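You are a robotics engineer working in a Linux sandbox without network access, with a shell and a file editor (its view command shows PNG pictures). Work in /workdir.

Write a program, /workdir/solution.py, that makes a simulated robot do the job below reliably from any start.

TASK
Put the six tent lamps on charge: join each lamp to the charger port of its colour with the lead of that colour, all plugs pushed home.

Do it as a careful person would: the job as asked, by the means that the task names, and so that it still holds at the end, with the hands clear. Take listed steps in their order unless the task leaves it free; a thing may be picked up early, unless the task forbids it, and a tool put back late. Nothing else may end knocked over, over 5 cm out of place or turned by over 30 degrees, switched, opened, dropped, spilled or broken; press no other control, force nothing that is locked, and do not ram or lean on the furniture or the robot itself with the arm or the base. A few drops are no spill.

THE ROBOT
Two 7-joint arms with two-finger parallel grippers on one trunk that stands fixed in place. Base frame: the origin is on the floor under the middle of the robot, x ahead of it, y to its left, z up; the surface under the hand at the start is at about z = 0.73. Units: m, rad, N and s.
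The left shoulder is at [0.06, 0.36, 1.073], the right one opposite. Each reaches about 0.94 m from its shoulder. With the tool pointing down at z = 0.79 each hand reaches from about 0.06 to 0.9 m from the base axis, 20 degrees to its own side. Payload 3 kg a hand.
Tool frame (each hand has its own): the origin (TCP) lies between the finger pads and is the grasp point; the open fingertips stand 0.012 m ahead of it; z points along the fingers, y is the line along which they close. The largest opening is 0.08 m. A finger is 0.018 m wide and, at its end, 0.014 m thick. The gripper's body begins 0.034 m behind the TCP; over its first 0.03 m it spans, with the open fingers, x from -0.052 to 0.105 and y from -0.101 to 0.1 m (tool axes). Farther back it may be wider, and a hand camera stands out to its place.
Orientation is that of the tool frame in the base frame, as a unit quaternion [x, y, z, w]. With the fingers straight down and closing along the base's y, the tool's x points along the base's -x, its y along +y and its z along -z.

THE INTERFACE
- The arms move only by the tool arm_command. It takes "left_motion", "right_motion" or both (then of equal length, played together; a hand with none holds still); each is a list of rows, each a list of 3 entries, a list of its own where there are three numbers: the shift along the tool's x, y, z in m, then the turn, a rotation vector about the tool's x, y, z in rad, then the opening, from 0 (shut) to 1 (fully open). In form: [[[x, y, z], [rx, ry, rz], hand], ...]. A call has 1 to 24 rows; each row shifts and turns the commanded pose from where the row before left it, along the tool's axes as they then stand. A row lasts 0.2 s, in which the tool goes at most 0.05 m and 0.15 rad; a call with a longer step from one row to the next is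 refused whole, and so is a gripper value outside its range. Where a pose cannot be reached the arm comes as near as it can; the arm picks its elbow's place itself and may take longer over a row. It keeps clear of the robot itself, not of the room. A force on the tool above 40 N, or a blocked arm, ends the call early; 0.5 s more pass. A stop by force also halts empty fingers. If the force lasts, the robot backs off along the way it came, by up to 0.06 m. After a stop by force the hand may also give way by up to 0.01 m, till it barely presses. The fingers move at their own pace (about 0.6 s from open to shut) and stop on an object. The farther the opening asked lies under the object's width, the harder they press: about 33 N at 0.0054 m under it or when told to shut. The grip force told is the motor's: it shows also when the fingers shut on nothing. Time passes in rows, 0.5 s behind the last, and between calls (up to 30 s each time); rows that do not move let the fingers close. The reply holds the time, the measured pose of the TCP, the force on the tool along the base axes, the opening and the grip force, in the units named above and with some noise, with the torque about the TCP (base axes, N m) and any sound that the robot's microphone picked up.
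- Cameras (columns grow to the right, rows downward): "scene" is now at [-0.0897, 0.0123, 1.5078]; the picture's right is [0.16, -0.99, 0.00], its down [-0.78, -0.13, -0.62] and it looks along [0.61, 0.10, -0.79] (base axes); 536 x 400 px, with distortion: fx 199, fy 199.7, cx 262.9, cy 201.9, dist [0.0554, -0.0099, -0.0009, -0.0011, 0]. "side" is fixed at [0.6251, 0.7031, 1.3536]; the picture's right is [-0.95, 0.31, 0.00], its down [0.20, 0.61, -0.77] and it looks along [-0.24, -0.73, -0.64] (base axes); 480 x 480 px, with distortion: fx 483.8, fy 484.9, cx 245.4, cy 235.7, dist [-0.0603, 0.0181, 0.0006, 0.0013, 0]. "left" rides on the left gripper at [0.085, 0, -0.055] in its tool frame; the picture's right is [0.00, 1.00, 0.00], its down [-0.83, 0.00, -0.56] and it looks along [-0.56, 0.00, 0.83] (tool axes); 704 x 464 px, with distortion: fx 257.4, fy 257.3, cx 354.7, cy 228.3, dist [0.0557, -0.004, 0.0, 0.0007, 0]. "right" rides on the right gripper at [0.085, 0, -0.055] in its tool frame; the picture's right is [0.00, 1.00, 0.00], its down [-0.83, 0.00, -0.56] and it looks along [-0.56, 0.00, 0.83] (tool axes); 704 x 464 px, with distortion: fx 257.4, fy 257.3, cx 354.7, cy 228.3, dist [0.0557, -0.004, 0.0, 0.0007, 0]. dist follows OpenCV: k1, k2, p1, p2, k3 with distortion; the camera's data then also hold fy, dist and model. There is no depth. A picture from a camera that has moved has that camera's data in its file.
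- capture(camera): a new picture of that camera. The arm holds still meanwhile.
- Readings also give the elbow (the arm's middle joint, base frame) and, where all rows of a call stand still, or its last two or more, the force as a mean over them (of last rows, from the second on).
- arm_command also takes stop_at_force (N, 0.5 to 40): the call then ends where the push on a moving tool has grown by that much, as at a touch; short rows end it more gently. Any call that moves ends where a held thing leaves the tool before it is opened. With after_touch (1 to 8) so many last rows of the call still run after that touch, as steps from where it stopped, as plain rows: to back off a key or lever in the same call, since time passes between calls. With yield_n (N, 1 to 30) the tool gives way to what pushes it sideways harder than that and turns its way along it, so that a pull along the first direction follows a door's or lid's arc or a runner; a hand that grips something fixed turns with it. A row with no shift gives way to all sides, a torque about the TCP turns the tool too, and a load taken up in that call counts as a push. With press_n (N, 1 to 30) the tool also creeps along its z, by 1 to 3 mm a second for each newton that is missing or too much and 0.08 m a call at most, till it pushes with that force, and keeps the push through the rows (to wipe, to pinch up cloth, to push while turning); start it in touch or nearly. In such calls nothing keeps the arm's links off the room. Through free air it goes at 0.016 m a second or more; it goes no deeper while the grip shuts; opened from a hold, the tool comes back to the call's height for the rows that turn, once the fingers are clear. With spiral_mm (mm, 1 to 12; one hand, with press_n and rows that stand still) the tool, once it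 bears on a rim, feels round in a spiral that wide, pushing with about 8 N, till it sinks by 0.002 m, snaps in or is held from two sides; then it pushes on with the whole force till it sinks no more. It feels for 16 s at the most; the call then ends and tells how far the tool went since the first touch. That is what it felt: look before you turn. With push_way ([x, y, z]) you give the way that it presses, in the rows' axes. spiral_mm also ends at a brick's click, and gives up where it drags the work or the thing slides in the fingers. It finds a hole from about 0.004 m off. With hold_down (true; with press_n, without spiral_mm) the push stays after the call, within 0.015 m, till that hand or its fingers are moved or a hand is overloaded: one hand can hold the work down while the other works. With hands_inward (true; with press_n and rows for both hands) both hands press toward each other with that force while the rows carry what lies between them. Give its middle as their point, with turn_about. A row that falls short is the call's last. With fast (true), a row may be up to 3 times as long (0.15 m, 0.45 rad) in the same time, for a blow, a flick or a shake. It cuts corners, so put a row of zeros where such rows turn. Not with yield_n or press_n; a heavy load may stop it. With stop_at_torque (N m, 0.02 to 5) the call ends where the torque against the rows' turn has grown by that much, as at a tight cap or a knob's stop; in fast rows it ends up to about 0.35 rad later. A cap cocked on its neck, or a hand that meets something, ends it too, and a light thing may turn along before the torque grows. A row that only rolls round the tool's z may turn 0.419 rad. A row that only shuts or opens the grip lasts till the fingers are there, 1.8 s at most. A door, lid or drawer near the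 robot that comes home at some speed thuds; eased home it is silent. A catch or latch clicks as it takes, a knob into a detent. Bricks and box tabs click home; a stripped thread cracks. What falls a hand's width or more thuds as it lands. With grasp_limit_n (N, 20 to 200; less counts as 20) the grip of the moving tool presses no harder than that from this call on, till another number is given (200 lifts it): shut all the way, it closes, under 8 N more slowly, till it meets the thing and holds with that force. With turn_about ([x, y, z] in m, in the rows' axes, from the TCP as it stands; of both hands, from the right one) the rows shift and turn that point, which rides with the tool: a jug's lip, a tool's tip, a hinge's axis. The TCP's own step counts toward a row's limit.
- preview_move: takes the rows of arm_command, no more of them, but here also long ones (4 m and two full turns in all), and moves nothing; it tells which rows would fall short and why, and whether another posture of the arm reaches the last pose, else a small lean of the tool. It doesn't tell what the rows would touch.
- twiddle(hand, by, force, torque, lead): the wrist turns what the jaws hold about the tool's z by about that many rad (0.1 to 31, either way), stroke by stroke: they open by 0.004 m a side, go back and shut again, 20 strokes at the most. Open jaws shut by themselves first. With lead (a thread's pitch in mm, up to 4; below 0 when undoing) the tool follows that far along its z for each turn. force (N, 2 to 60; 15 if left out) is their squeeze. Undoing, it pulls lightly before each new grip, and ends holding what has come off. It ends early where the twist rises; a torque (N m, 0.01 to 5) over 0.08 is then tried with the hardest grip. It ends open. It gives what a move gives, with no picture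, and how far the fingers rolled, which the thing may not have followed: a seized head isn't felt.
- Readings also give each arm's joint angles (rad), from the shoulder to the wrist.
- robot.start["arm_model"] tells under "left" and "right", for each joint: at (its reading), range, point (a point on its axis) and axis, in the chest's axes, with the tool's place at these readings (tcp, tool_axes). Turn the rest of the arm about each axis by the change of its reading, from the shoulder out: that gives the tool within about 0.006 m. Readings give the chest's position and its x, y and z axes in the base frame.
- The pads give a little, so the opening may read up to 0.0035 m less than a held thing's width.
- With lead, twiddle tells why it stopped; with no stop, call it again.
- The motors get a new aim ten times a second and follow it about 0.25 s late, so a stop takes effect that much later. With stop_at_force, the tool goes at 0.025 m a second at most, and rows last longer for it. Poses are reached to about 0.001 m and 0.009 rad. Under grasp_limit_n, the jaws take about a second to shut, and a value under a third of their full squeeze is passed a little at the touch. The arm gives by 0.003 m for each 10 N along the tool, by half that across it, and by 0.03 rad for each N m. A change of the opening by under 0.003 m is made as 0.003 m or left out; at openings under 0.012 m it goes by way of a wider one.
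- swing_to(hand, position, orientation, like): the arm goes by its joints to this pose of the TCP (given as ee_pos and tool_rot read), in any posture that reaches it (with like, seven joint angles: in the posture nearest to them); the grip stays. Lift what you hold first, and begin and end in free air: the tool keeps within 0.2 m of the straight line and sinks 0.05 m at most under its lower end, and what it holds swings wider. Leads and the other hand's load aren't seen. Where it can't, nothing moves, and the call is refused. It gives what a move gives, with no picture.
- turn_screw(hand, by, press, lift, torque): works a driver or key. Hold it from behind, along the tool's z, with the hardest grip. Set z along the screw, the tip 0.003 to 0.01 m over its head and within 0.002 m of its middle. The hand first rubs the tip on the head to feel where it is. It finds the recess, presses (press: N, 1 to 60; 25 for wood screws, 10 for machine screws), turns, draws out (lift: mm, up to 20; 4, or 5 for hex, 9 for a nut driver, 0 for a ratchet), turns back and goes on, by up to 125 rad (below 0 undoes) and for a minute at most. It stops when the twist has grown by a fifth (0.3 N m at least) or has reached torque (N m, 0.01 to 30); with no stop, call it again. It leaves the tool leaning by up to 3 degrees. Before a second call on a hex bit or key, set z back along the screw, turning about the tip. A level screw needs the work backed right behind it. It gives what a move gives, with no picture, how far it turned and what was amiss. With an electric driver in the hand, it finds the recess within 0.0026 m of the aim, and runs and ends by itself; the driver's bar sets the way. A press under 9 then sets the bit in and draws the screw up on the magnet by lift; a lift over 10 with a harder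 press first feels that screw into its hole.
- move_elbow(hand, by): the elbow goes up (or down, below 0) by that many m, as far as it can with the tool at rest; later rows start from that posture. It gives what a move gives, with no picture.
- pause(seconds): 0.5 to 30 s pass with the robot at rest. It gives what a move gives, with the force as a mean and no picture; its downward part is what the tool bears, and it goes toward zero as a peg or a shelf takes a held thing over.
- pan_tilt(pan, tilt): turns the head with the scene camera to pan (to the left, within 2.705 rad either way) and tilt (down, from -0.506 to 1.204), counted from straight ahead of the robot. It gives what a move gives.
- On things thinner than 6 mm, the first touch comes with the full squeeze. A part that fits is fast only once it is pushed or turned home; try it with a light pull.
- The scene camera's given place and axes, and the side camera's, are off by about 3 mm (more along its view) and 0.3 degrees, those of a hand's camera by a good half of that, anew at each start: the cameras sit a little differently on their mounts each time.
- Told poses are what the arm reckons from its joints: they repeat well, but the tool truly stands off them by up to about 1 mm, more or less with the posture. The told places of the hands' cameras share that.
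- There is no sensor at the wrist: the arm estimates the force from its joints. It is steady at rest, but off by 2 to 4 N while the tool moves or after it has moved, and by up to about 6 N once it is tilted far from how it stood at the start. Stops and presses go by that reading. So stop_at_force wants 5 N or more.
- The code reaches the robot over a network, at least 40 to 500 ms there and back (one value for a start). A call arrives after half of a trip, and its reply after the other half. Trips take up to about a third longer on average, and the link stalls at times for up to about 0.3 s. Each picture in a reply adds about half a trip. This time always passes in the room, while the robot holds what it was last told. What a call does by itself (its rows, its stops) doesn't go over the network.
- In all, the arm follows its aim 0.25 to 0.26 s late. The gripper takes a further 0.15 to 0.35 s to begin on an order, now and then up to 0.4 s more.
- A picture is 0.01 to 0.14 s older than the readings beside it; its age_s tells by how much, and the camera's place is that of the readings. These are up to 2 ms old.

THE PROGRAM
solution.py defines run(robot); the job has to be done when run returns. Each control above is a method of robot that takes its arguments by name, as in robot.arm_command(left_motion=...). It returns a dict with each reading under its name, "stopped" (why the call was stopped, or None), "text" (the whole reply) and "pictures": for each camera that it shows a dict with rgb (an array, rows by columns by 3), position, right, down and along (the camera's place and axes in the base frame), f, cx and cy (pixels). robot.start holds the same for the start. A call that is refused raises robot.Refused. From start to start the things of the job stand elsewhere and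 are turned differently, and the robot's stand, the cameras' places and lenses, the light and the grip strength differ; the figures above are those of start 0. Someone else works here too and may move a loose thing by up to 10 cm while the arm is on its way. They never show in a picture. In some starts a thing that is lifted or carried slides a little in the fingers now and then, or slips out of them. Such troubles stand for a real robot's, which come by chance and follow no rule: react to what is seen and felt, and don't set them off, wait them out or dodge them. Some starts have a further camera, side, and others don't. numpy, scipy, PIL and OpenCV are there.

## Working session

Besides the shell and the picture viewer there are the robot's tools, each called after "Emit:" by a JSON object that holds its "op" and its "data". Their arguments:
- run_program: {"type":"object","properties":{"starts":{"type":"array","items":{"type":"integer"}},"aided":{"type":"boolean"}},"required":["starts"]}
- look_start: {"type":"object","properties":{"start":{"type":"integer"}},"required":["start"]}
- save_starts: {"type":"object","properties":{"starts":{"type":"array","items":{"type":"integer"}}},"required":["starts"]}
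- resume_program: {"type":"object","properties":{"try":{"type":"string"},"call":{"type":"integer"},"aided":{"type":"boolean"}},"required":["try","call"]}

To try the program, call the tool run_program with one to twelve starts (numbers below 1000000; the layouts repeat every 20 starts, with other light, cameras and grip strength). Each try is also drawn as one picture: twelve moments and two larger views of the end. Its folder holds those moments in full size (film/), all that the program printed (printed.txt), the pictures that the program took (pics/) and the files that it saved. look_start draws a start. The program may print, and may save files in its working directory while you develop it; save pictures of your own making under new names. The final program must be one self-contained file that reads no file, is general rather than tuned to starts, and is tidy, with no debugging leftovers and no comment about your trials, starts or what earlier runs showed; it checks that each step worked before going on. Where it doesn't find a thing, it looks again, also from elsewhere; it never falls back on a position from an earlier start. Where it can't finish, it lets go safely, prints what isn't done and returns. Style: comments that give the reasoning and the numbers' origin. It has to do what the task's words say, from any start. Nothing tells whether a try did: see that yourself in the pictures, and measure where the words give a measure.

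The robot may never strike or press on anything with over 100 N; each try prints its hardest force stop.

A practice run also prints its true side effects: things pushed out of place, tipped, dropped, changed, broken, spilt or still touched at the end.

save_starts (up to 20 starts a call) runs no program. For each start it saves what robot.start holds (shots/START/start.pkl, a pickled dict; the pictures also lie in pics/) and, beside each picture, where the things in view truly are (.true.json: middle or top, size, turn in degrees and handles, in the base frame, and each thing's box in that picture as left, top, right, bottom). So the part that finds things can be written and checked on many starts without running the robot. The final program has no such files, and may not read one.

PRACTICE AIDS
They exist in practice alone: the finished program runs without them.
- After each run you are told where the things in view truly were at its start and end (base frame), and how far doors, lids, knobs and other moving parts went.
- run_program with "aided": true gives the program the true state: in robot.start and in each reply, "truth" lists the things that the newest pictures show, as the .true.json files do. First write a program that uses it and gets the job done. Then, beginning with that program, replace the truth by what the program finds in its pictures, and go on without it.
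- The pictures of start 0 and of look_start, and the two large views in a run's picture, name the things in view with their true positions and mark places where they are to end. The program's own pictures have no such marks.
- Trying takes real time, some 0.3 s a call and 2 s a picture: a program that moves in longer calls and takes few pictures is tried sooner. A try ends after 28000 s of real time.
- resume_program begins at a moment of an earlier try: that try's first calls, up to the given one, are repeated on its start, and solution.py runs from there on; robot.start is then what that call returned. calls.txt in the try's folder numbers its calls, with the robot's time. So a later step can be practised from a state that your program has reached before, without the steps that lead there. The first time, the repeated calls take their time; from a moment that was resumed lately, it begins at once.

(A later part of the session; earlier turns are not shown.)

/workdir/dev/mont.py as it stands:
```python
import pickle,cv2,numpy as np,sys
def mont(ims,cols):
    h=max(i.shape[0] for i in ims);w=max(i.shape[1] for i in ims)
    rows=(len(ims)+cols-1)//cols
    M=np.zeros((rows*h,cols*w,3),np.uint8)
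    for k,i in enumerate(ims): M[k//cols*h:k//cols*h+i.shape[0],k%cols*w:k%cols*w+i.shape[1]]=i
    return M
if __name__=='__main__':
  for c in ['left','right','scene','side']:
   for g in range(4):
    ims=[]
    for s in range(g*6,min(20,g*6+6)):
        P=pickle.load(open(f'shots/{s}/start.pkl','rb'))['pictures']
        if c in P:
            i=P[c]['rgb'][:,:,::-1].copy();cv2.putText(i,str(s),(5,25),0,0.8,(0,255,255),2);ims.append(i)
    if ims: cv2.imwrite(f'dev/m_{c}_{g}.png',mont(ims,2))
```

```bash
cd /workdir; cat dev/maps.py dev/vs.py dev/lg.sh; ls runs/022_start38 | head -100; grep -n "" runs/022_start38/log.txt | sed -n '/call 206/,$p' | cut -c1-200
```

```text
from lib import *
# maps.py cols scale run:n,n
ims=[]
for a in sys.argv[3:]:
    r,ns=a.split(':'); al=numbers(r,'s')
    for t in ns.split(','):
        for n in ([k for k in al if int(t.split('-')[0])<=k<=int(t.split('-')[1])] if '-' in t else [int(t)]):
            j,vs=loadjob(r,n); plan=Plan(j.middle-[0.33,0.52,0],j.middle+[0.17,0.52,0]); pts=plan.points(LYING)
            best=np.full(plan.shape,np.inf); im=np.zeros(plan.shape+(3,),np.float32)
            for v in vs:
                rgb,seen=v.warp(pts); c=np.linalg.norm(pts-v.position,axis=-1); use=seen&(c<best); im[use]=rgb[use]; best[use]=c[use]
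            im=np.ascontiguousarray(im[::-1,::-1]); cv2.putText(im,f'{r.split("start")[-1]}:{n}',(5,30),0,1,(255,0,255),2); ims.append(im)
save(ims,int(sys.argv[1]),sc=float(sys.argv[2]))
import pickle,cv2,sys,glob
from mont import mont
# vs.py cols scale [crop] run:n,n,n ...
cols,sc=int(sys.argv[1]),float(sys.argv[2]);ims=[];crop=None
for a in sys.argv[3:]:
    if ':' not in a: crop=None if a=='-' else list(map(int,a.split(',')));continue
    r,ns=a.split(':');d=glob.glob(f'/workdir/runs/{r}')[0] if 'start' in r else glob.glob(f'/workdir/runs/{r}_*')[0]
    al=sorted(int(f[-8:-4]) for f in glob.glob(d+'/v0*.pkl'))
    for t in ns.split(','):
        for n in ([k for k in al if int(t.split('-')[0])<=k<=int(t.split('-')[1])] if '-' in t else [int(t)]):
            i=pickle.load(open(f'{d}/v{n:04d}.pkl','rb'))['rgb'][:,:,::-1]
            if crop: i=i[crop[1]:crop[3],crop[0]:crop[2]]
            i=cv2.resize(i,None,fx=sc,fy=sc,interpolation=cv2.INTER_AREA if sc<1 else cv2.INTER_CUBIC);cv2.putText(i,f'{r.split("start")[-1]}:{n}',(3,14),0,0.5,(255,0,255),1);ims.append(i)
cv2.imwrite('/workdir/dev/a.png',mont(ims,cols));print(len(ims))
# usage: lg.sh RUN [grep pattern]
for d in /workdir/runs/$1*; do echo "== $(basename $d)"; sed 's/np.float64//g; s/array//g' $d/log.txt | grep -E "${2:-STEP|PRINT|REVIEW|^push|^feel|^same|^sight|^grip|^press|^find|REFUSED|thud|pop}" | cut -c1-${3:-200}; done
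calls.txt
film
film.png
log.txt
pics
printed.txt
s0012.pkl
s0045.pkl
s0073.pkl
s0105.pkl
s0132.pkl
s0148.pkl
s0179.pkl
s0206.pkl
solution.py
v0002.pkl
v0003.pkl
v0005.pkl
v0006.pkl
v0008.pkl
v0009.pkl
v0011.pkl
v0012.pkl
v0014.pkl
v0018.pkl
v0029.pkl
v0044.pkl
v0045.pkl
v0047.pkl
v0050.pkl
v0056.pkl
v0072.pkl
v0073.pkl
v0075.pkl
v0078.pkl
v0089.pkl
v0104.pkl
v0105.pkl
v0107.pkl
v0110.pkl
v0116.pkl
v0131.pkl
v0132.pkl
v0134.pkl
v0147.pkl
v0148.pkl
v0150.pkl
v0153.pkl
v0164.pkl
v0178.pkl
v0179.pkl
v0181.pkl
v0184.pkl
v0190.pkl
v0205.pkl
v0206.pkl
v0208.pkl
v0221.pkl
v0222.pkl
260:STEP move_lead right ('port', 'red') cost 4.13 at [ 0.523 -0.235] buried 1 lean 0 call 206
261:   #207 t=367/809 l [0.3997 0.5497 1.1001 | -0 20 -0] e[-0.3 -0.3  0.1] F[0.8, 0.5, -1.6] w0.0195 q[-0.2 -0.3 -0.2  2.3 -0.2  1.5 -0.4]  
262:   #207 t=367/809 r [0.5286 -0.2352 0.8130 | -2 -12 -0] e[-0.8  0.2 -0.1] F[1.7, 0.3, 0.8] w0.0282 q[ 0.3  0.3 -0.1  2.5 -0.4  0.1  0.6]  
263:   look right 208
264:   #209 t=369/813 r [0.5258 -0.2360 0.7569 | -2 -12 -0] e[-1.   0.1 -0.3] F[0.6, 0.1, 0.7] w0.0282 q[ 0.4  0.5 -0.2  2.5 -0.4 -0.1  0.7]  
265:   #210 t=371/818 r [0.5287 -0.2358 0.7439 | -2 -12 0] e[-0.2  0.4  0.8] F[-1.3, -0.3, 4.7] w0.0279 q[ 0.4  0.5 -0.2  2.5 -0.4 -0.1  0.7] {'stop_at_force': 8} 
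266:   #211 t=372/823 r [0.5288 -0.2370 0.7438 | -2 -12 0] e[-0.1 -0.8  0.7] F[0.9, -1.5, 3.7] w0.003 q[ 0.4  0.5 -0.2  2.5 -0.4 -0.1  0.7]  
267:   #212 t=374/827 r [0.5286 -0.2359 0.8624 | -2 -12 0] e[-0.3  0.3 -0.7] F[2.2, 0.5, -0.6] w0.003 q[ 0.2  0.2  0.1  2.6 -0.3  0.2  0.5]  
268:   #213 t=378/842 r [0.4536 0.1397 1.0428 | -2 0 0] e[-0.6 -0.2 -0.7] F[1.4, 0.0, -0.4] w0.0027 q[ 0.6  0.3  0.4  1.8 -0.1  1.1  1. ]  
269:   #214 t=381/851 r [0.4538 0.1399 0.9837 | -2 -0 0] e[-0.4 -0.   0.2] F[1.4, 1.0, -0.3] w0.0027 q[ 0.6  0.4  0.4  1.8 -0.2  1.   1. ]  
270:   #215 t=384/859 r [0.4534 -0.0167 0.7602 | -2 -0 0] e[-0.8 -0.2  0.2] F[0.1, 1.8, 0.0] w0.0027 q[ 0.5  0.5  0.2  2.3 -0.3  0.3  1. ]  
271:   #216 t=386/865 r [0.4533 -0.0170 0.7601 | -2 -0 0] e[-0.9 -0.5  0.1] F[0.1, 1.9, -0.2] w0.0279 q[ 0.5  0.5  0.2  2.3 -0.3  0.3  1. ]  
272:   #217 t=388/873 r [0.4533 -0.0169 1.0104 | -2 -0 0] e[-0.9 -0.4  0.4] F[-0.1, -0.1, -1.3] w0.0279 q[ 0.4 -0.   0.4  2.2  0.   0.9  0.7]  
273:   #218 t=389 swing_to right el[ 0.15 -0.32  1.38] q[0.2 0.1 0.2 2.1 0.1 1.2 0.4] ['heard: thud, thud, thud']
274:   #219 t=390 swing_to left el[0.11 0.35 1.4 ] q[ 0.  -0.1  0.1  2.2  0.   1.3  0.1] ['heard: thud']
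275:   #220 t=392/889 l [0.6119 0.2999 0.9781 | -0 32 0] e[-0.2 -0.  -0.2] F[0.8, -0.3, -3.4] w0.0195 q[0.1 0.5 0.  1.6 0.  1.6 0.1]  
276:   #220 t=392/889 r [0.6128 -0.1006 0.9790 | 0 32 0] e[ 0.7 -0.5  0.7] F[0.4, -0.3, -1.0] w0.0198 q[0.3 0.6 0.1 1.4 0.1 1.7 0.4]  
277:   look left 221
278:   look right 222
279:PRINT aborted
```

```bash
cd /workdir/dev; python3 maps.py 2 0.8 022_start38:12,206 022_start39:12,221,280,292,303,319,330 022_start42:12,225,242; cp a.png a1.png; python3 vs.py 2 1 022_start38:205,206,208,221,222
```

```text
5
```

View /workdir/dev/a1.png

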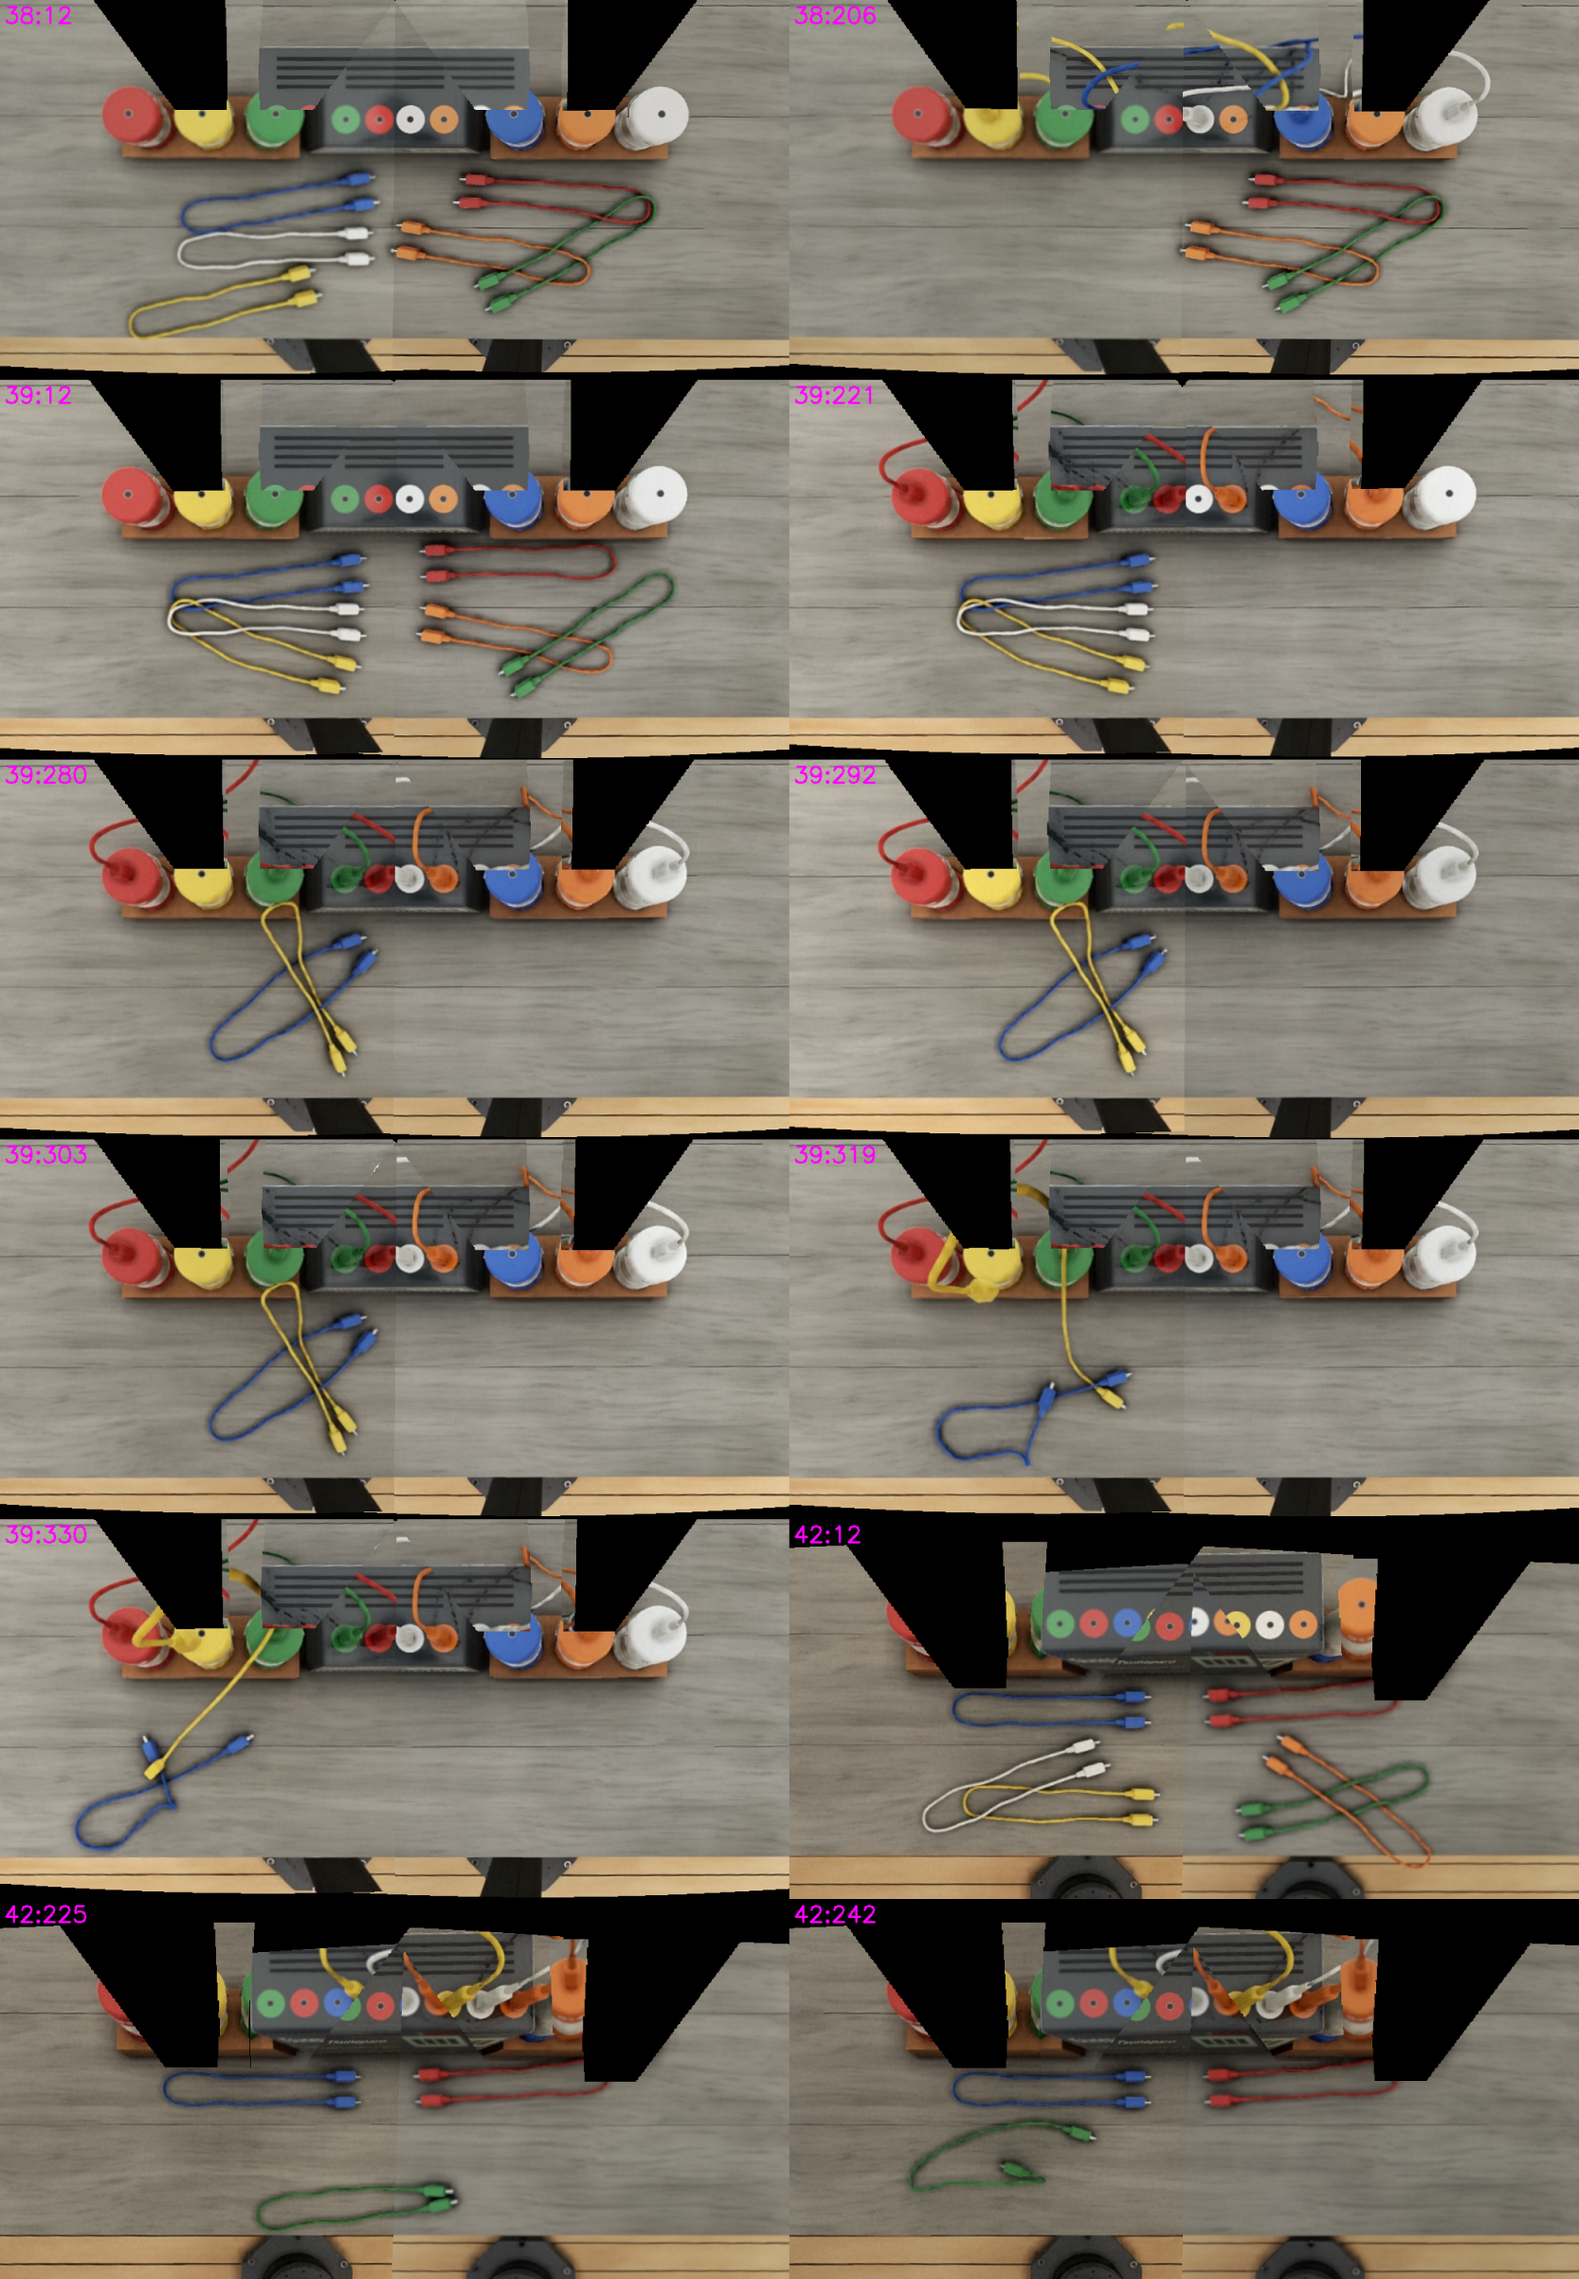

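View /workdir/dev/a.png

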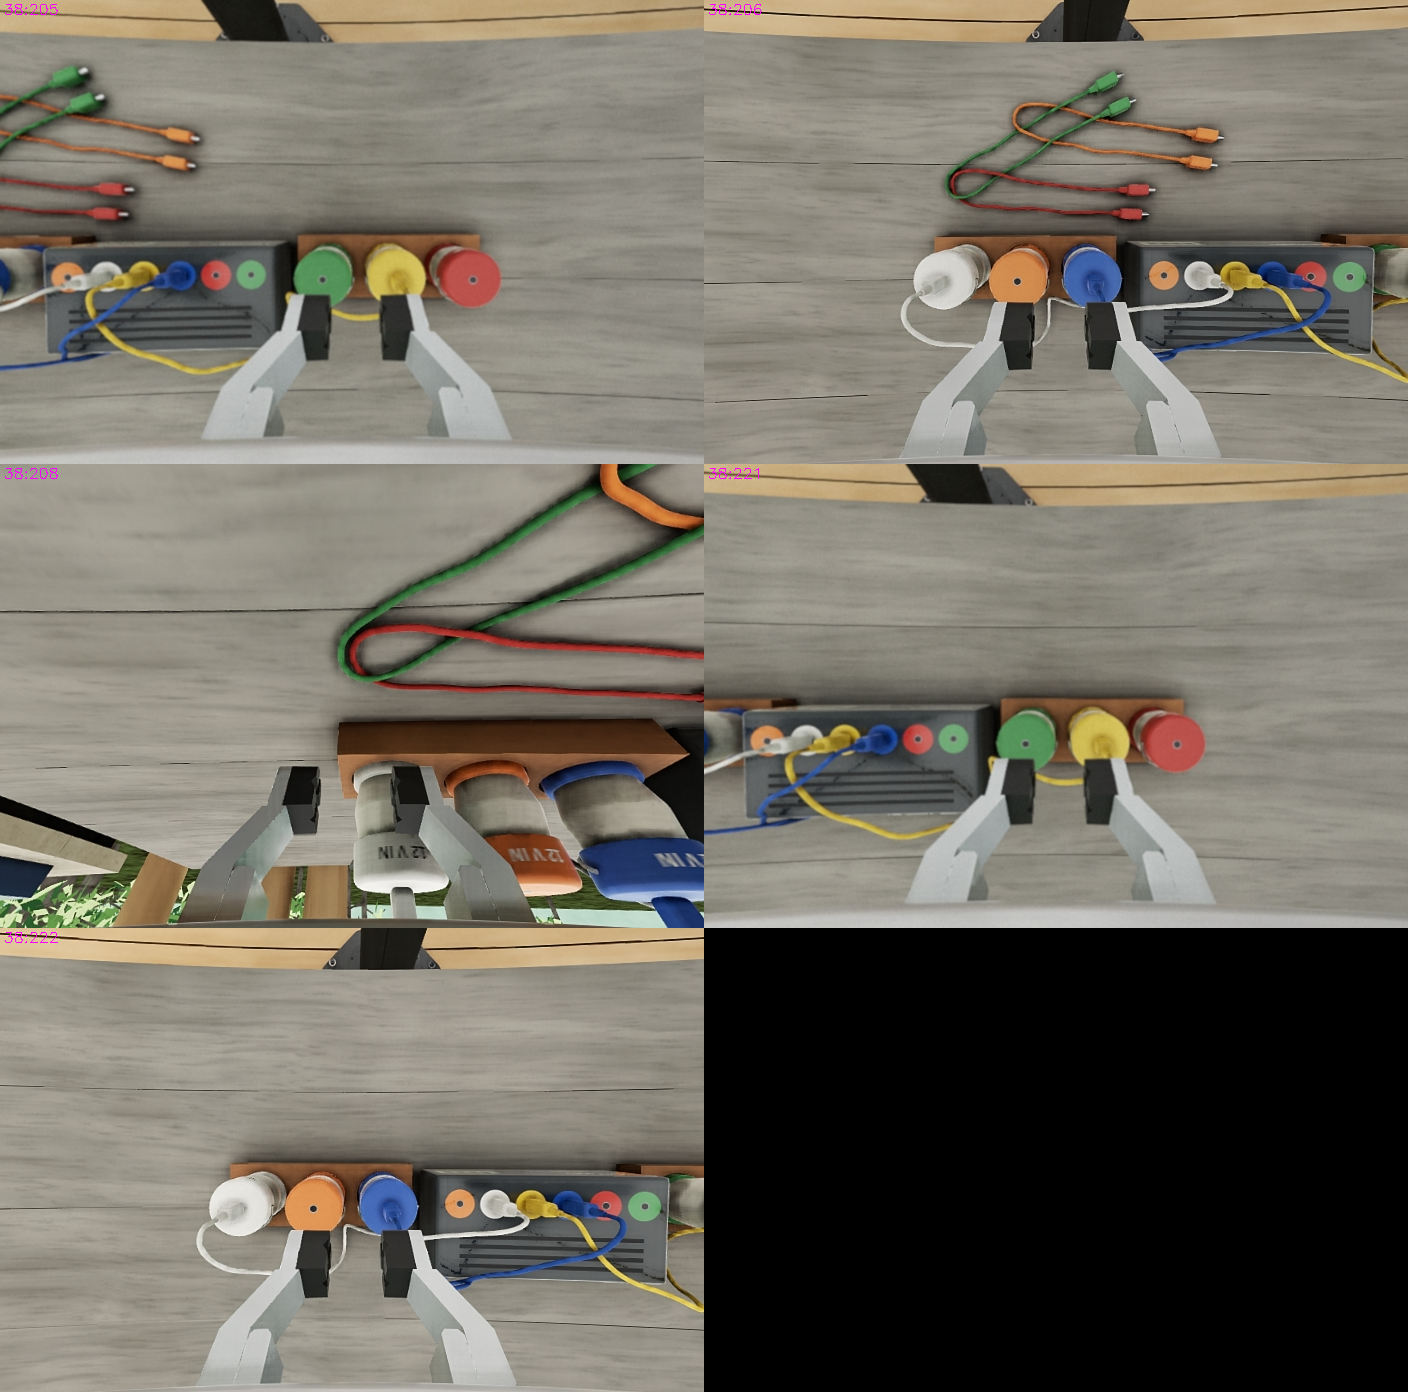

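```bash
cd /workdir; ls runs/022_start38/film; sed 's/np.float64//g; s/array//g' runs/022_start39/log.txt | sed -n '/call 280/,$p' | cut -c1-190; sed 's/np.float64//g; s/array//g' runs/022_start42/log.txt | sed -n '/call 242/,$p' | cut -c1-190
```

```text
00_0s.png
01_25s.png
02_43s.png
03_68s.png
04_93s.png
05_118s.png
06_142s.png
07_181s.png
08_225s.png
09_279s.png
10_329s.png
11_392s.png
STEP connect left ('port', 'yellow') cost 3.2 at [0.404 0.175] buried 0 lean 45 call 280
   #281 t=484/1167 r [0.4007 -0.5489 1.1001 | 0 20 0] e[0.7 1.1 0.1] F[-0.6, 0.3, 0.9] w0.0192 q[-0.2 -0.3 -0.2  2.3 -0.2  1.5 -0.3]  
   #281 t=484/1167 l [0.4431 0.1935 0.8017 | 24 45 -0] e[ 0.3  1.  -0.6] F[-0.8, 0.2, -0.6] w0.0192 q[0.2 0.5 0.  2.2 0.5 1.2 0.3]  
   look left 282
same_plug [0.  1.3] -0 q0.91
   #283 t=485/1171 l [0.4160 0.1827 0.7576 | 24 45 -0] e[0.  0.9 0.3] F[-0.6, 1.4, 2.2] w0.0192 q[0.2 0.6 0.1 2.2 0.5 1.1 0.3]  ['stopped in row 2 (left hand): the force on the tool passed i
PRINT yellow lead: the hand could not get down
   #284 t=487/1173 l [0.4155 0.1815 1.0096 | 24 45 -0] e[-0.5 -1.2 -0.4] F[-1.5, -1.3, 0.0] w0.0192 q[0.2 0.  0.1 2.2 0.4 1.6 0.5]  
   #285 t=489 swing_to left el[0.11 0.36 1.4 ] q[ 0.1 -0.1 -0.   2.2  0.   1.2  0.1] 
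   #286 t=492 swing_to right el[ 0.15 -0.32  1.38] q[0.2 0.1 0.2 2.1 0.1 1.2 0.4] 
   #287 t=494/1180 l [0.6588 0.2801 0.9871 | -0 14 0] e[-0.   0.2  1. ] F[-0.2, -0.9, -1.1] w0.0192 q[0.1 0.4 0.  1.7 0.  1.3 0.1]  
   #287 t=494/1180 r [0.6581 -0.0800 0.9870 | -0 14 0] e[-0.7  0.1  0.9] F[-0.6, 0.0, 0.7] w0.0192 q[0.3 0.6 0.2 1.5 0.  1.3 0.4]  
   look left 288
   look right 289
   #290 t=496/1186 l [0.6129 0.2999 0.9783 | 0 32 0] e[ 0.3  0.  -0. ] F[-0.8, -0.7, -0.8] w0.0192 q[0.1 0.5 0.  1.6 0.  1.6 0.1]  
   #290 t=496/1186 r [0.6131 -0.0999 0.9783 | -0 32 0] e[ 0.5  0.2 -0. ] F[1.1, -0.4, 3.3] w0.0192 q[0.2 0.6 0.2 1.4 0.1 1.7 0.4]  
   look left 291
   look right 292
STEP move_lead left ('port', 'yellow') cost 3.37 at [0.554 0.256] buried 0 lean 0 call 292
   #293 t=501/1194 r [0.3994 -0.5508 1.0998 | -0 20 -0] e[-0.6 -0.8 -0.2] F[-0.7, 0.8, 0.7] w0.0192 q[-0.2 -0.3 -0.2  2.3 -0.2  1.5 -0.3]  
   #293 t=501/1194 l [0.5582 0.2560 0.8141 | 7 -21 -0] e[-0.3 -0.5  0.2] F[-0.4, -0.2, 1.9] w0.0284 q[ 0.4  0.4 -0.3  2.4 -1.1 -0.1  1.3]  
   look left 294
PRINT yellow lead: the cable is not where it was
   #295 t=503/1198 l [0.5584 0.2566 1.0095 | 7 -21 -0] e[-0.1  0.1 -0.5] F[0.0, -0.5, 1.3] w0.0284 q[ 0.1 -0.2  0.1  2.5 -0.2  0.4  0.5]  
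   #296 t=505 swing_to left el[0.11 0.36 1.4 ] q[ 0.1 -0.1 -0.   2.2  0.   1.2  0.1] 
   #297 t=508 swing_to right el[ 0.15 -0.32  1.38] q[0.2 0.1 0.3 2.1 0.1 1.3 0.4] 
   #298 t=510/1206 l [0.6592 0.2804 0.9856 | -0 14 0] e[ 0.4  0.5 -0.5] F[-0.4, -0.1, -0.2] w0.0204 q[0.1 0.4 0.  1.7 0.  1.3 0.1]  
   #298 t=510/1206 r [0.6592 -0.0804 0.9860 | 0 14 0] e[ 0.4 -0.3 -0.1] F[0.3, 1.0, -0.5] w0.0192 q[0.3 0.6 0.2 1.5 0.  1.3 0.4]  
   look left 299
   look right 300
   #301 t=512/1210 l [0.6134 0.2994 0.9786 | -0 32 -0] e[ 0.8 -0.5  0.3] F[-0.8, -0.9, 1.1] w0.0204 q[0.1 0.5 0.  1.6 0.  1.6 0.1]  
   #301 t=512/1210 r [0.6128 -0.0999 0.9781 | 0 32 0] e[ 0.2  0.2 -0.2] F[-0.9, 0.3, 0.4] w0.0192 q[0.2 0.6 0.2 1.4 0.1 1.7 0.4]  
   look left 302
   look right 303
STEP move_lead left ('port', 'yellow') cost 3.71 at [0.463 0.187] buried 0 lean 0 call 303
   #304 t=517/1218 r [0.4011 -0.5501 1.0997 | 0 20 0] e[ 1.1 -0.1 -0.3] F[-2.0, 0.9, 0.5] w0.0192 q[-0.2 -0.3 -0.2  2.3 -0.2  1.5 -0.4]  
   #304 t=517/1218 l [0.4689 0.1919 0.8137 | 39 -12 0] e[0.6 1.  0.6] F[-0.3, -0.1, 0.2] w0.0284 q[ 0.2  0.2  0.1  2.6 -0.8  0.3  1.8]  
   look left 305
   #306 t=520/1221 l [0.4663 0.1916 0.7571 | 39 -12 0] e[ 0.6 -0.2 -0.1] F[0.5, -1.4, 1.2] w0.0284 q[ 0.3  0.4 -0.   2.5 -1.1  0.2  2. ]  
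   #307 t=522/1226 l [0.4673 0.1925 0.7443 | 39 -12 -0] e[-0.1 -0.6  1.2] F[0.1, 0.7, 3.5] w0.028 q[ 0.5  0.5 -0.2  2.5 -0.9  0.1  1.9] {'stop_at_force': 8} 
   #308 t=523/1230 l [0.4672 0.1922 0.7440 | 39 -12 -0] e[-0.2 -0.9  0.9] F[-0.3, -0.8, 3.0] w0.0048 q[ 0.6  0.5 -0.2  2.5 -0.9  0.1  1.9]  
   #309 t=524/1235 l [0.4673 0.1933 0.8626 | 39 -12 0] e[-0.1  0.2 -0.5] F[-1.2, -0.8, 0.3] w0.0036 q[ 0.4  0.1 -0.1  2.6 -0.5  0.4  1.5]  
   #310 t=529/1247 l [0.4545 0.0603 1.2320 | 39 0 0] e[-0.2  0.4 -0.6] F[-0.5, -0.5, -0.7] w0.0036 q[ 0.6 -0.2  0.1  1.9  0.   1.5  1.3]  
   #311 t=532/1256 l [0.4543 0.0599 1.1722 | 39 0 0] e[-0.4  0.  -0.4] F[-0.3, -0.1, 0.6] w0.0036 q[ 0.5 -0.2  0.1  2.   0.   1.3  1.3]  
   #312 t=536/1272 l [0.4553 0.3493 0.7604 | 39 0 0] e[0.6 0.6 0.4] F[-1.0, 0.2, 0.9] w0.004 q[ 0.2  0.4 -0.1  2.7  0.2  0.1  0.5]  
   #313 t=537/1275 l [0.4552 0.3494 0.7602 | 39 0 0] e[0.5 0.7 0.2] F[-0.9, 0.2, 0.4] w0.028 q[ 0.2  0.4 -0.1  2.7  0.2  0.1  0.5]  
   #314 t=539/1281 l [0.4551 0.3494 1.0105 | 39 -0 -0] e[0.4 0.7 0.5] F[-1.3, 0.0, -0.7] w0.028 q[ 0.2 -0.4 -0.2  2.6 -0.1  0.9  0.8]  
   #315 t=541 swing_to left el[0.11 0.36 1.39] q[ 0.1 -0.1 -0.   2.2  0.   1.3  0.1] 
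   #316 t=544 swing_to right el[ 0.15 -0.32  1.38] q[0.2 0.1 0.3 2.1 0.1 1.3 0.4] 
   #317 t=545/1298 l [0.6124 0.2999 0.9782 | -0 32 -0] e[-0.2  0.  -0.1] F[-1.0, -0.1, -0.6] w0.02 q[ 0.1  0.5 -0.   1.6  0.1  1.6  0.1]  
   #317 t=545/1298 r [0.6126 -0.1000 0.9783 | -0 32 0] e[ 0.   0.1 -0. ] F[-1.1, -0.1, 0.8] w0.0192 q[0.2 0.6 0.2 1.4 0.1 1.7 0.4]  
   look left 318
   look right 319
STEP connect right ('port', 'blue') cost 1.82 at [0.458 0.281] buried 0 lean 45 call 319
   #320 t=553/1323 l [0.3997 0.5502 1.0996 | -0 20 0] e[-0.3  0.2 -0.4] F[-0.3, 0.1, -0.2] w0.02 q[-0.1 -0.3 -0.3  2.3 -0.2  1.5 -0.3]  
   #320 t=553/1323 r [0.4178 0.2960 0.8022 | 160 45 0] e[-0.   0.2 -0.1] F[-0.3, 2.1, -0.5] w0.0192 q[ 1.   1.1  0.4  1.2 -1.2  1.3 -1. ]  
   look right 321
same_plug NONE
PRINT blue lead: the plug is not where it was
   #322 t=554/1329 r [0.4177 0.2958 1.0095 | 159 45 0] e[-0.1  0.  -0.5] F[-0.7, 1.1, 0.1] w0.0192 q[ 1.   0.8  0.4  1.2 -1.1  1.4 -1.2]  
   #323 t=557 swing_to right el[ 0.15 -0.32  1.38] q[0.3 0.1 0.1 2.1 0.1 1.2 0.4] 
   #324 t=560 swing_to left el[0.11 0.36 1.4 ] q[ 0.1 -0.1 -0.   2.2  0.   1.3  0.1] 
   #325 t=562/1349 l [0.6586 0.2797 0.9859 | -0 14 -0] e[-0.2 -0.2 -0.2] F[-0.8, 0.1, -0.8] w0.02 q[0.1 0.4 0.  1.7 0.  1.3 0.1]  
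   #325 t=562/1349 r [0.6587 -0.0804 0.9861 | -0 14 -0] e[-0.1 -0.3  0. ] F[-0.2, -1.4, 1.3] w0.0192 q[0.3 0.6 0.1 1.4 0.  1.4 0.4]  
   look left 326
   look right 327
   #328 t=564/1356 l [0.6125 0.2994 0.9782 | -0 32 -0] e[-0.1 -0.5 -0.1] F[-0.7, -0.6, -0.5] w0.02 q[0.1 0.5 0.  1.6 0.  1.6 0.1]  
   #328 t=564/1356 r [0.6123 -0.1002 0.9787 | 0 32 0] e[-0.3 -0.1  0.4] F[-0.9, -1.0, 0.0] w0.0192 q[0.2 0.6 0.2 1.4 0.1 1.7 0.4]  
   look left 329
   look right 330
STEP move_lead left ('port', 'yellow') cost 2.51 at [0.5   0.391] buried 0 lean 0 call 330
   #331 t=569/1372 r [0.4014 -0.5495 1.1000 | -0 20 0] e[1.4 0.5 0. ] F[-1.0, -0.2, 1.2] w0.0192 q[-0.2 -0.3 -0.2  2.3 -0.2  1.5 -0.3]  
   #331 t=569/1372 l [0.5047 0.3873 0.8128 | -37 -12 0] e[-0.1 -0.  -0.3] F[0.1, 0.1, -1.0] w0.028 q[ 0.   0.3 -0.   2.6  0.8  0.2 -1.4]  
   look left 332
PRINT yellow lead: the cable is not where it was
   #333 t=571/1378 l [0.5045 0.3870 1.0100 | -37 -12 0] e[-0.3 -0.3  0. ] F[-0.8, -0.3, 1.0] w0.028 q[ 0.1 -0.3 -0.2  2.6  0.1  0.7 -0.8]  ['heard: thud']
   #334 t=573 swing_to left el[0.11 0.35 1.4 ] q[ 0.1 -0.1  0.   2.2  0.   1.2  0.1] 
   #335 t=576 swing_to right el[ 0.15 -0.32  1.38] q[0.2 0.1 0.2 2.1 0.1 1.2 0.4] 
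   #336 t=578/1384 l [0.6124 0.2997 0.9788 | -0 32 0] e[-0.2 -0.2  0.5] F[-0.4, -0.9, -0.2] w0.02 q[ 0.1  0.5 -0.   1.6  0.1  1.6  0.1]  
   #336 t=578/1384 r [0.6118 -0.1002 0.9788 | -0 32 -0] e[-0.8 -0.1  0.5] F[-0.9, -0.5, 1.0] w0.0192 q[0.2 0.6 0.2 1.4 0.1 1.7 0.4]  
   look left 337
   look right 338
PRINT aborted
STEP connect left ('port', 'green') cost 1.97 at [0.59  0.267] buried 0 lean 45 call 242
   #243 t=460/977 r [0.3993 -0.5497 1.1009 | 0 20 0] e[-0.7  0.3  0.9] F[-1.4, -2.0, 0.0] w0.0191 q[-0.1 -0.3 -0.3  2.3 -0.2  1.5 -0.3]  
   #243 t=460/977 l [0.5781 0.2262 0.8022 | -106 45 -0] e[-0.6 -0.1 -0.1] F[-2.4, 0.2, 0.0] w0.0198 q[ 0.3  0.6  0.2  2.1 -1.1  1.  -0.6]  
   look left 244
same_plug [ 2.7 -0.1] 2 q0.73
   #245 t=462/981 l [0.5888 0.2539 0.7576 | -104 45 0] e[-0.9 -0.5  0.3] F[-3.1, -1.4, -0.3] w0.0198 q[ 0.3  0.7  0.1  2.  -1.1  1.  -0.5]  
   #246 t=464/988 l [0.5912 0.2619 0.7462 | -104 45 0] e[-0.3  0.4  0.2] F[-2.5, -0.4, -1.2] w0.0198 q[ 0.3  0.7  0.1  2.  -1.2  1.  -0.5] {'stop_at_force': 8} 
   look left 247
same_plug NONE
   #248 t=466/993 l [0.5912 0.2617 0.7462 | -104 45 0] e[-0.3  0.2  0.2] F[-2.3, -0.7, -1.2] w0.012 q[ 0.3  0.7  0.1  2.  -1.2  1.  -0.5]  
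   #249 t=468/997 l [0.5917 0.2621 0.8454 | -104 45 0] e[ 0.2  0.6 -0.6] F[-2.5, -0.2, -1.2] w0.012 q[ 0.2  0.5  0.1  2.1 -1.   1.  -0.7]  
   #251 t=476/1015 l [0.5883 0.1802 1.2144 | -0 0 -0] e[ 0.2 -0.5 -0.6] F[-1.6, -0.8, -0.7] w0.012 q[ 0.1 -0.   0.2  1.7  0.   1.4  0.3]  
   #252 t=480/1025 l [0.5049 0.2875 1.2148 | 0 0 -0] e[-0.2 -0.4 -0.2] F[-1.0, -2.1, -2.1] w0.012 q[ 0.1 -0.3  0.1  2.1  0.   1.4  0.1]  
   #253 t=483/1030 l [0.5056 0.2874 1.1743 | 0 0 -0] e[ 0.5 -0.5 -0.7] F[-2.3, -1.0, -1.3] w0.012 q[ 0.1 -0.3  0.1  2.2  0.   1.3  0.1]  
   #254 t=486/1035 l [0.6149 0.2254 1.0349 | 0 0 -0] e[-0.2 -0.5 -0.1] F[-1.5, -1.8, -1.7] w0.012 q[ 0.1  0.1  0.1  2.  -0.   1.   0.3]  
   #255 t=489 move_elbow left el[0.24 0.52 1.29] q[-1.1  0.8  1.6  2.  -0.8  1.3  0.8] 
   #256 t=492/1048 l [0.7451 0.1838 0.9024 | 0 -45 0] e[-0.3  0.9 -0.5] F[-1.5, -1.8, -4.3] w0.012 q[-0.7  0.9  1.   1.9 -2.   0.7  1.6]  
   #257 t=493/1050 l [0.7652 0.1338 0.8819 | 0 -45 0] e[-0.2  0.9 -1. ] F[-0.9, -0.8, -2.3] w0.012 q[-0.5  1.   1.   1.7 -2.   0.7  1.6]  
   look left 258
sight_hole ('port', 'green') True [ 0. -0.  0.] calls 2
   #259 t=495/1055 l [0.7555 0.1339 0.8408 | 0 -46 0] e[0.1 1.1 2.9] F[-1.6, -2.5, 3.9] w0.012 q[-0.5  1.1  1.   1.8 -2.1  0.7  1.7]  
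   #260 t=496/1060 l [0.7552 0.1337 0.8409 | 0 -45 0] e[-0.2  0.9 25. ] F[-1.6, -2.1, -0.5] w0.012 q[-0.5  1.1  1.   1.8 -2.1  0.7  1.7] {'stop_at_force': 8} ["stopped in row 4 (left hand): 
   #261 t=499/1066 l [0.7653 0.1332 0.8407 | 0 -45 0] e[-0.1  0.4  4.8] F[-3.9, -1.5, 7.8] w0.012 q[-0.5  1.1  1.   1.7 -2.1  0.7  1.6]  
   #262 t=501/1071 l [0.7682 0.1325 0.8409 | 0 -45 0] e[-0.2 -0.3  5. ] F[-2.8, -0.5, 8.2] w0.012 q[-0.5  1.1  0.9  1.7 -2.1  0.7  1.6]  
   #263 t=503/1076 l [0.7620 0.1323 0.8387 | 0 -45 -0] e[-0.4 -0.5  2.8] F[-0.9, -2.6, 3.9] w0.012 q[-0.5  1.1  0.9  1.7 -2.1  0.7  1.7]  
feel_for_hole ('port', 'green') face 13.0 peck [-3.  0.] sank 2.2
   #264 t=504/1079 l [0.7620 0.1323 0.8385 | 0 -45 -0] e[-0.4 -0.5  5.6] F[-1.0, -2.2, 9.0] w0.012 q[-0.5  1.1  0.9  1.7 -2.1  0.7  1.7]  
   #265 t=505/1081 l [0.7619 0.1321 0.8382 | 0 -45 0] e[-0.5 -0.7  8.3] F[-2.4, -1.5, 14.8] w0.012 q[-0.5  1.1  0.9  1.7 -2.1  0.7  1.7]  
   #266 t=506/1083 l [0.7618 0.1321 0.8381 | 0 -46 -0] e[-0.6 -0.7 11.2] F[-3.2, -0.4, 21.0] w0.012 q[-0.5  1.1  0.9  1.7 -2.1  0.7  1.7]  
   #267 t=507/1085 l [0.7611 0.1318 0.8375 | 0 -46 0] e[-1.3 -1.  13.6] F[-6.3, 0.5, 25.5] w0.012 q[-0.5  1.1  0.9  1.7 -2.1  0.7  1.7]  
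   #268 t=508/1087 l [0.7612 0.1318 0.8377 | 0 -45 0] e[0.1 0.  0.2] F[-0.1, -2.1, -1.0] w0.012 q[-0.5  1.1  1.   1.7 -2.1  0.7  1.7]  
push False depth 3.2
   #269 t=509/1090 l [0.7611 0.1319 0.8369 | 0 -45 0] e[ 0.   0.1 -0.6] F[-1.0, -2.1, -2.5] w0.0221 q[-0.5  1.1  1.   1.7 -2.1  0.7  1.7]  
   #270 t=510/1091 l [0.7653 0.1327 0.8227 | 0 -45 0] e[-0.3 -0.1 -0.3] F[-0.5, -2.7, -2.5] w0.0221 q[-0.5  1.1  0.9  1.7 -2.1  0.7  1.7]  ['heard: thud, thud']
   #271 t=512/1093 l [0.7653 0.1326 0.8225 | 0 -45 0] e[-0.3 -0.2 -0.5] F[-0.5, -2.8, -2.6] w0.0 q[-0.5  1.1  0.9  1.7 -2.1  0.7  1.7]  
PRINT green lead: the jaws closed on the wrong width
   #272 t=513/1095 l [0.7653 0.1327 0.8224 | 0 -45 0] e[-0.3 -0.1 -0.6] F[-0.4, -2.6, -2.7] w0.0281 q[-0.5  1.1  0.9  1.7 -2.1  0.7  1.7]  
   #273 t=515/1097 l [0.7663 0.1330 1.0096 | -0 -45 0] e[ 0.7  0.2 -0.4] F[-0.8, -2.0, -2.3] w0.0281 q[-0.6  0.8  1.2  1.8 -1.7  0.7  1.4]  
   #274 t=519 swing_to left el[0.25 0.34 1.34] q[0.1 0.4 0.1 1.6 0.  1.4 0.1] 
   #275 t=522 swing_to right el[ 0.26 -0.31  1.33] q[0.3 0.4 0.  1.6 0.1 1.4 0.3] 
   #276 t=524/1105 l [0.6852 0.2564 0.9790 | -0 32 -0] e[-0.5  1.   0.7] F[-2.6, -0.6, 1.0] w0.02 q[0.1 0.8 0.1 1.1 0.  1.8 0.2]  
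   #276 t=524/1105 r [0.6686 -0.1838 0.9787 | 0 32 -0] e[ 0.2 -0.3  0.4] F[-2.3, -0.4, 0.0] w0.0191 q[0.2 0.7 0.  1.2 0.1 1.8 0.2]  
   look left 277
   look right 278
PRINT aborted
```

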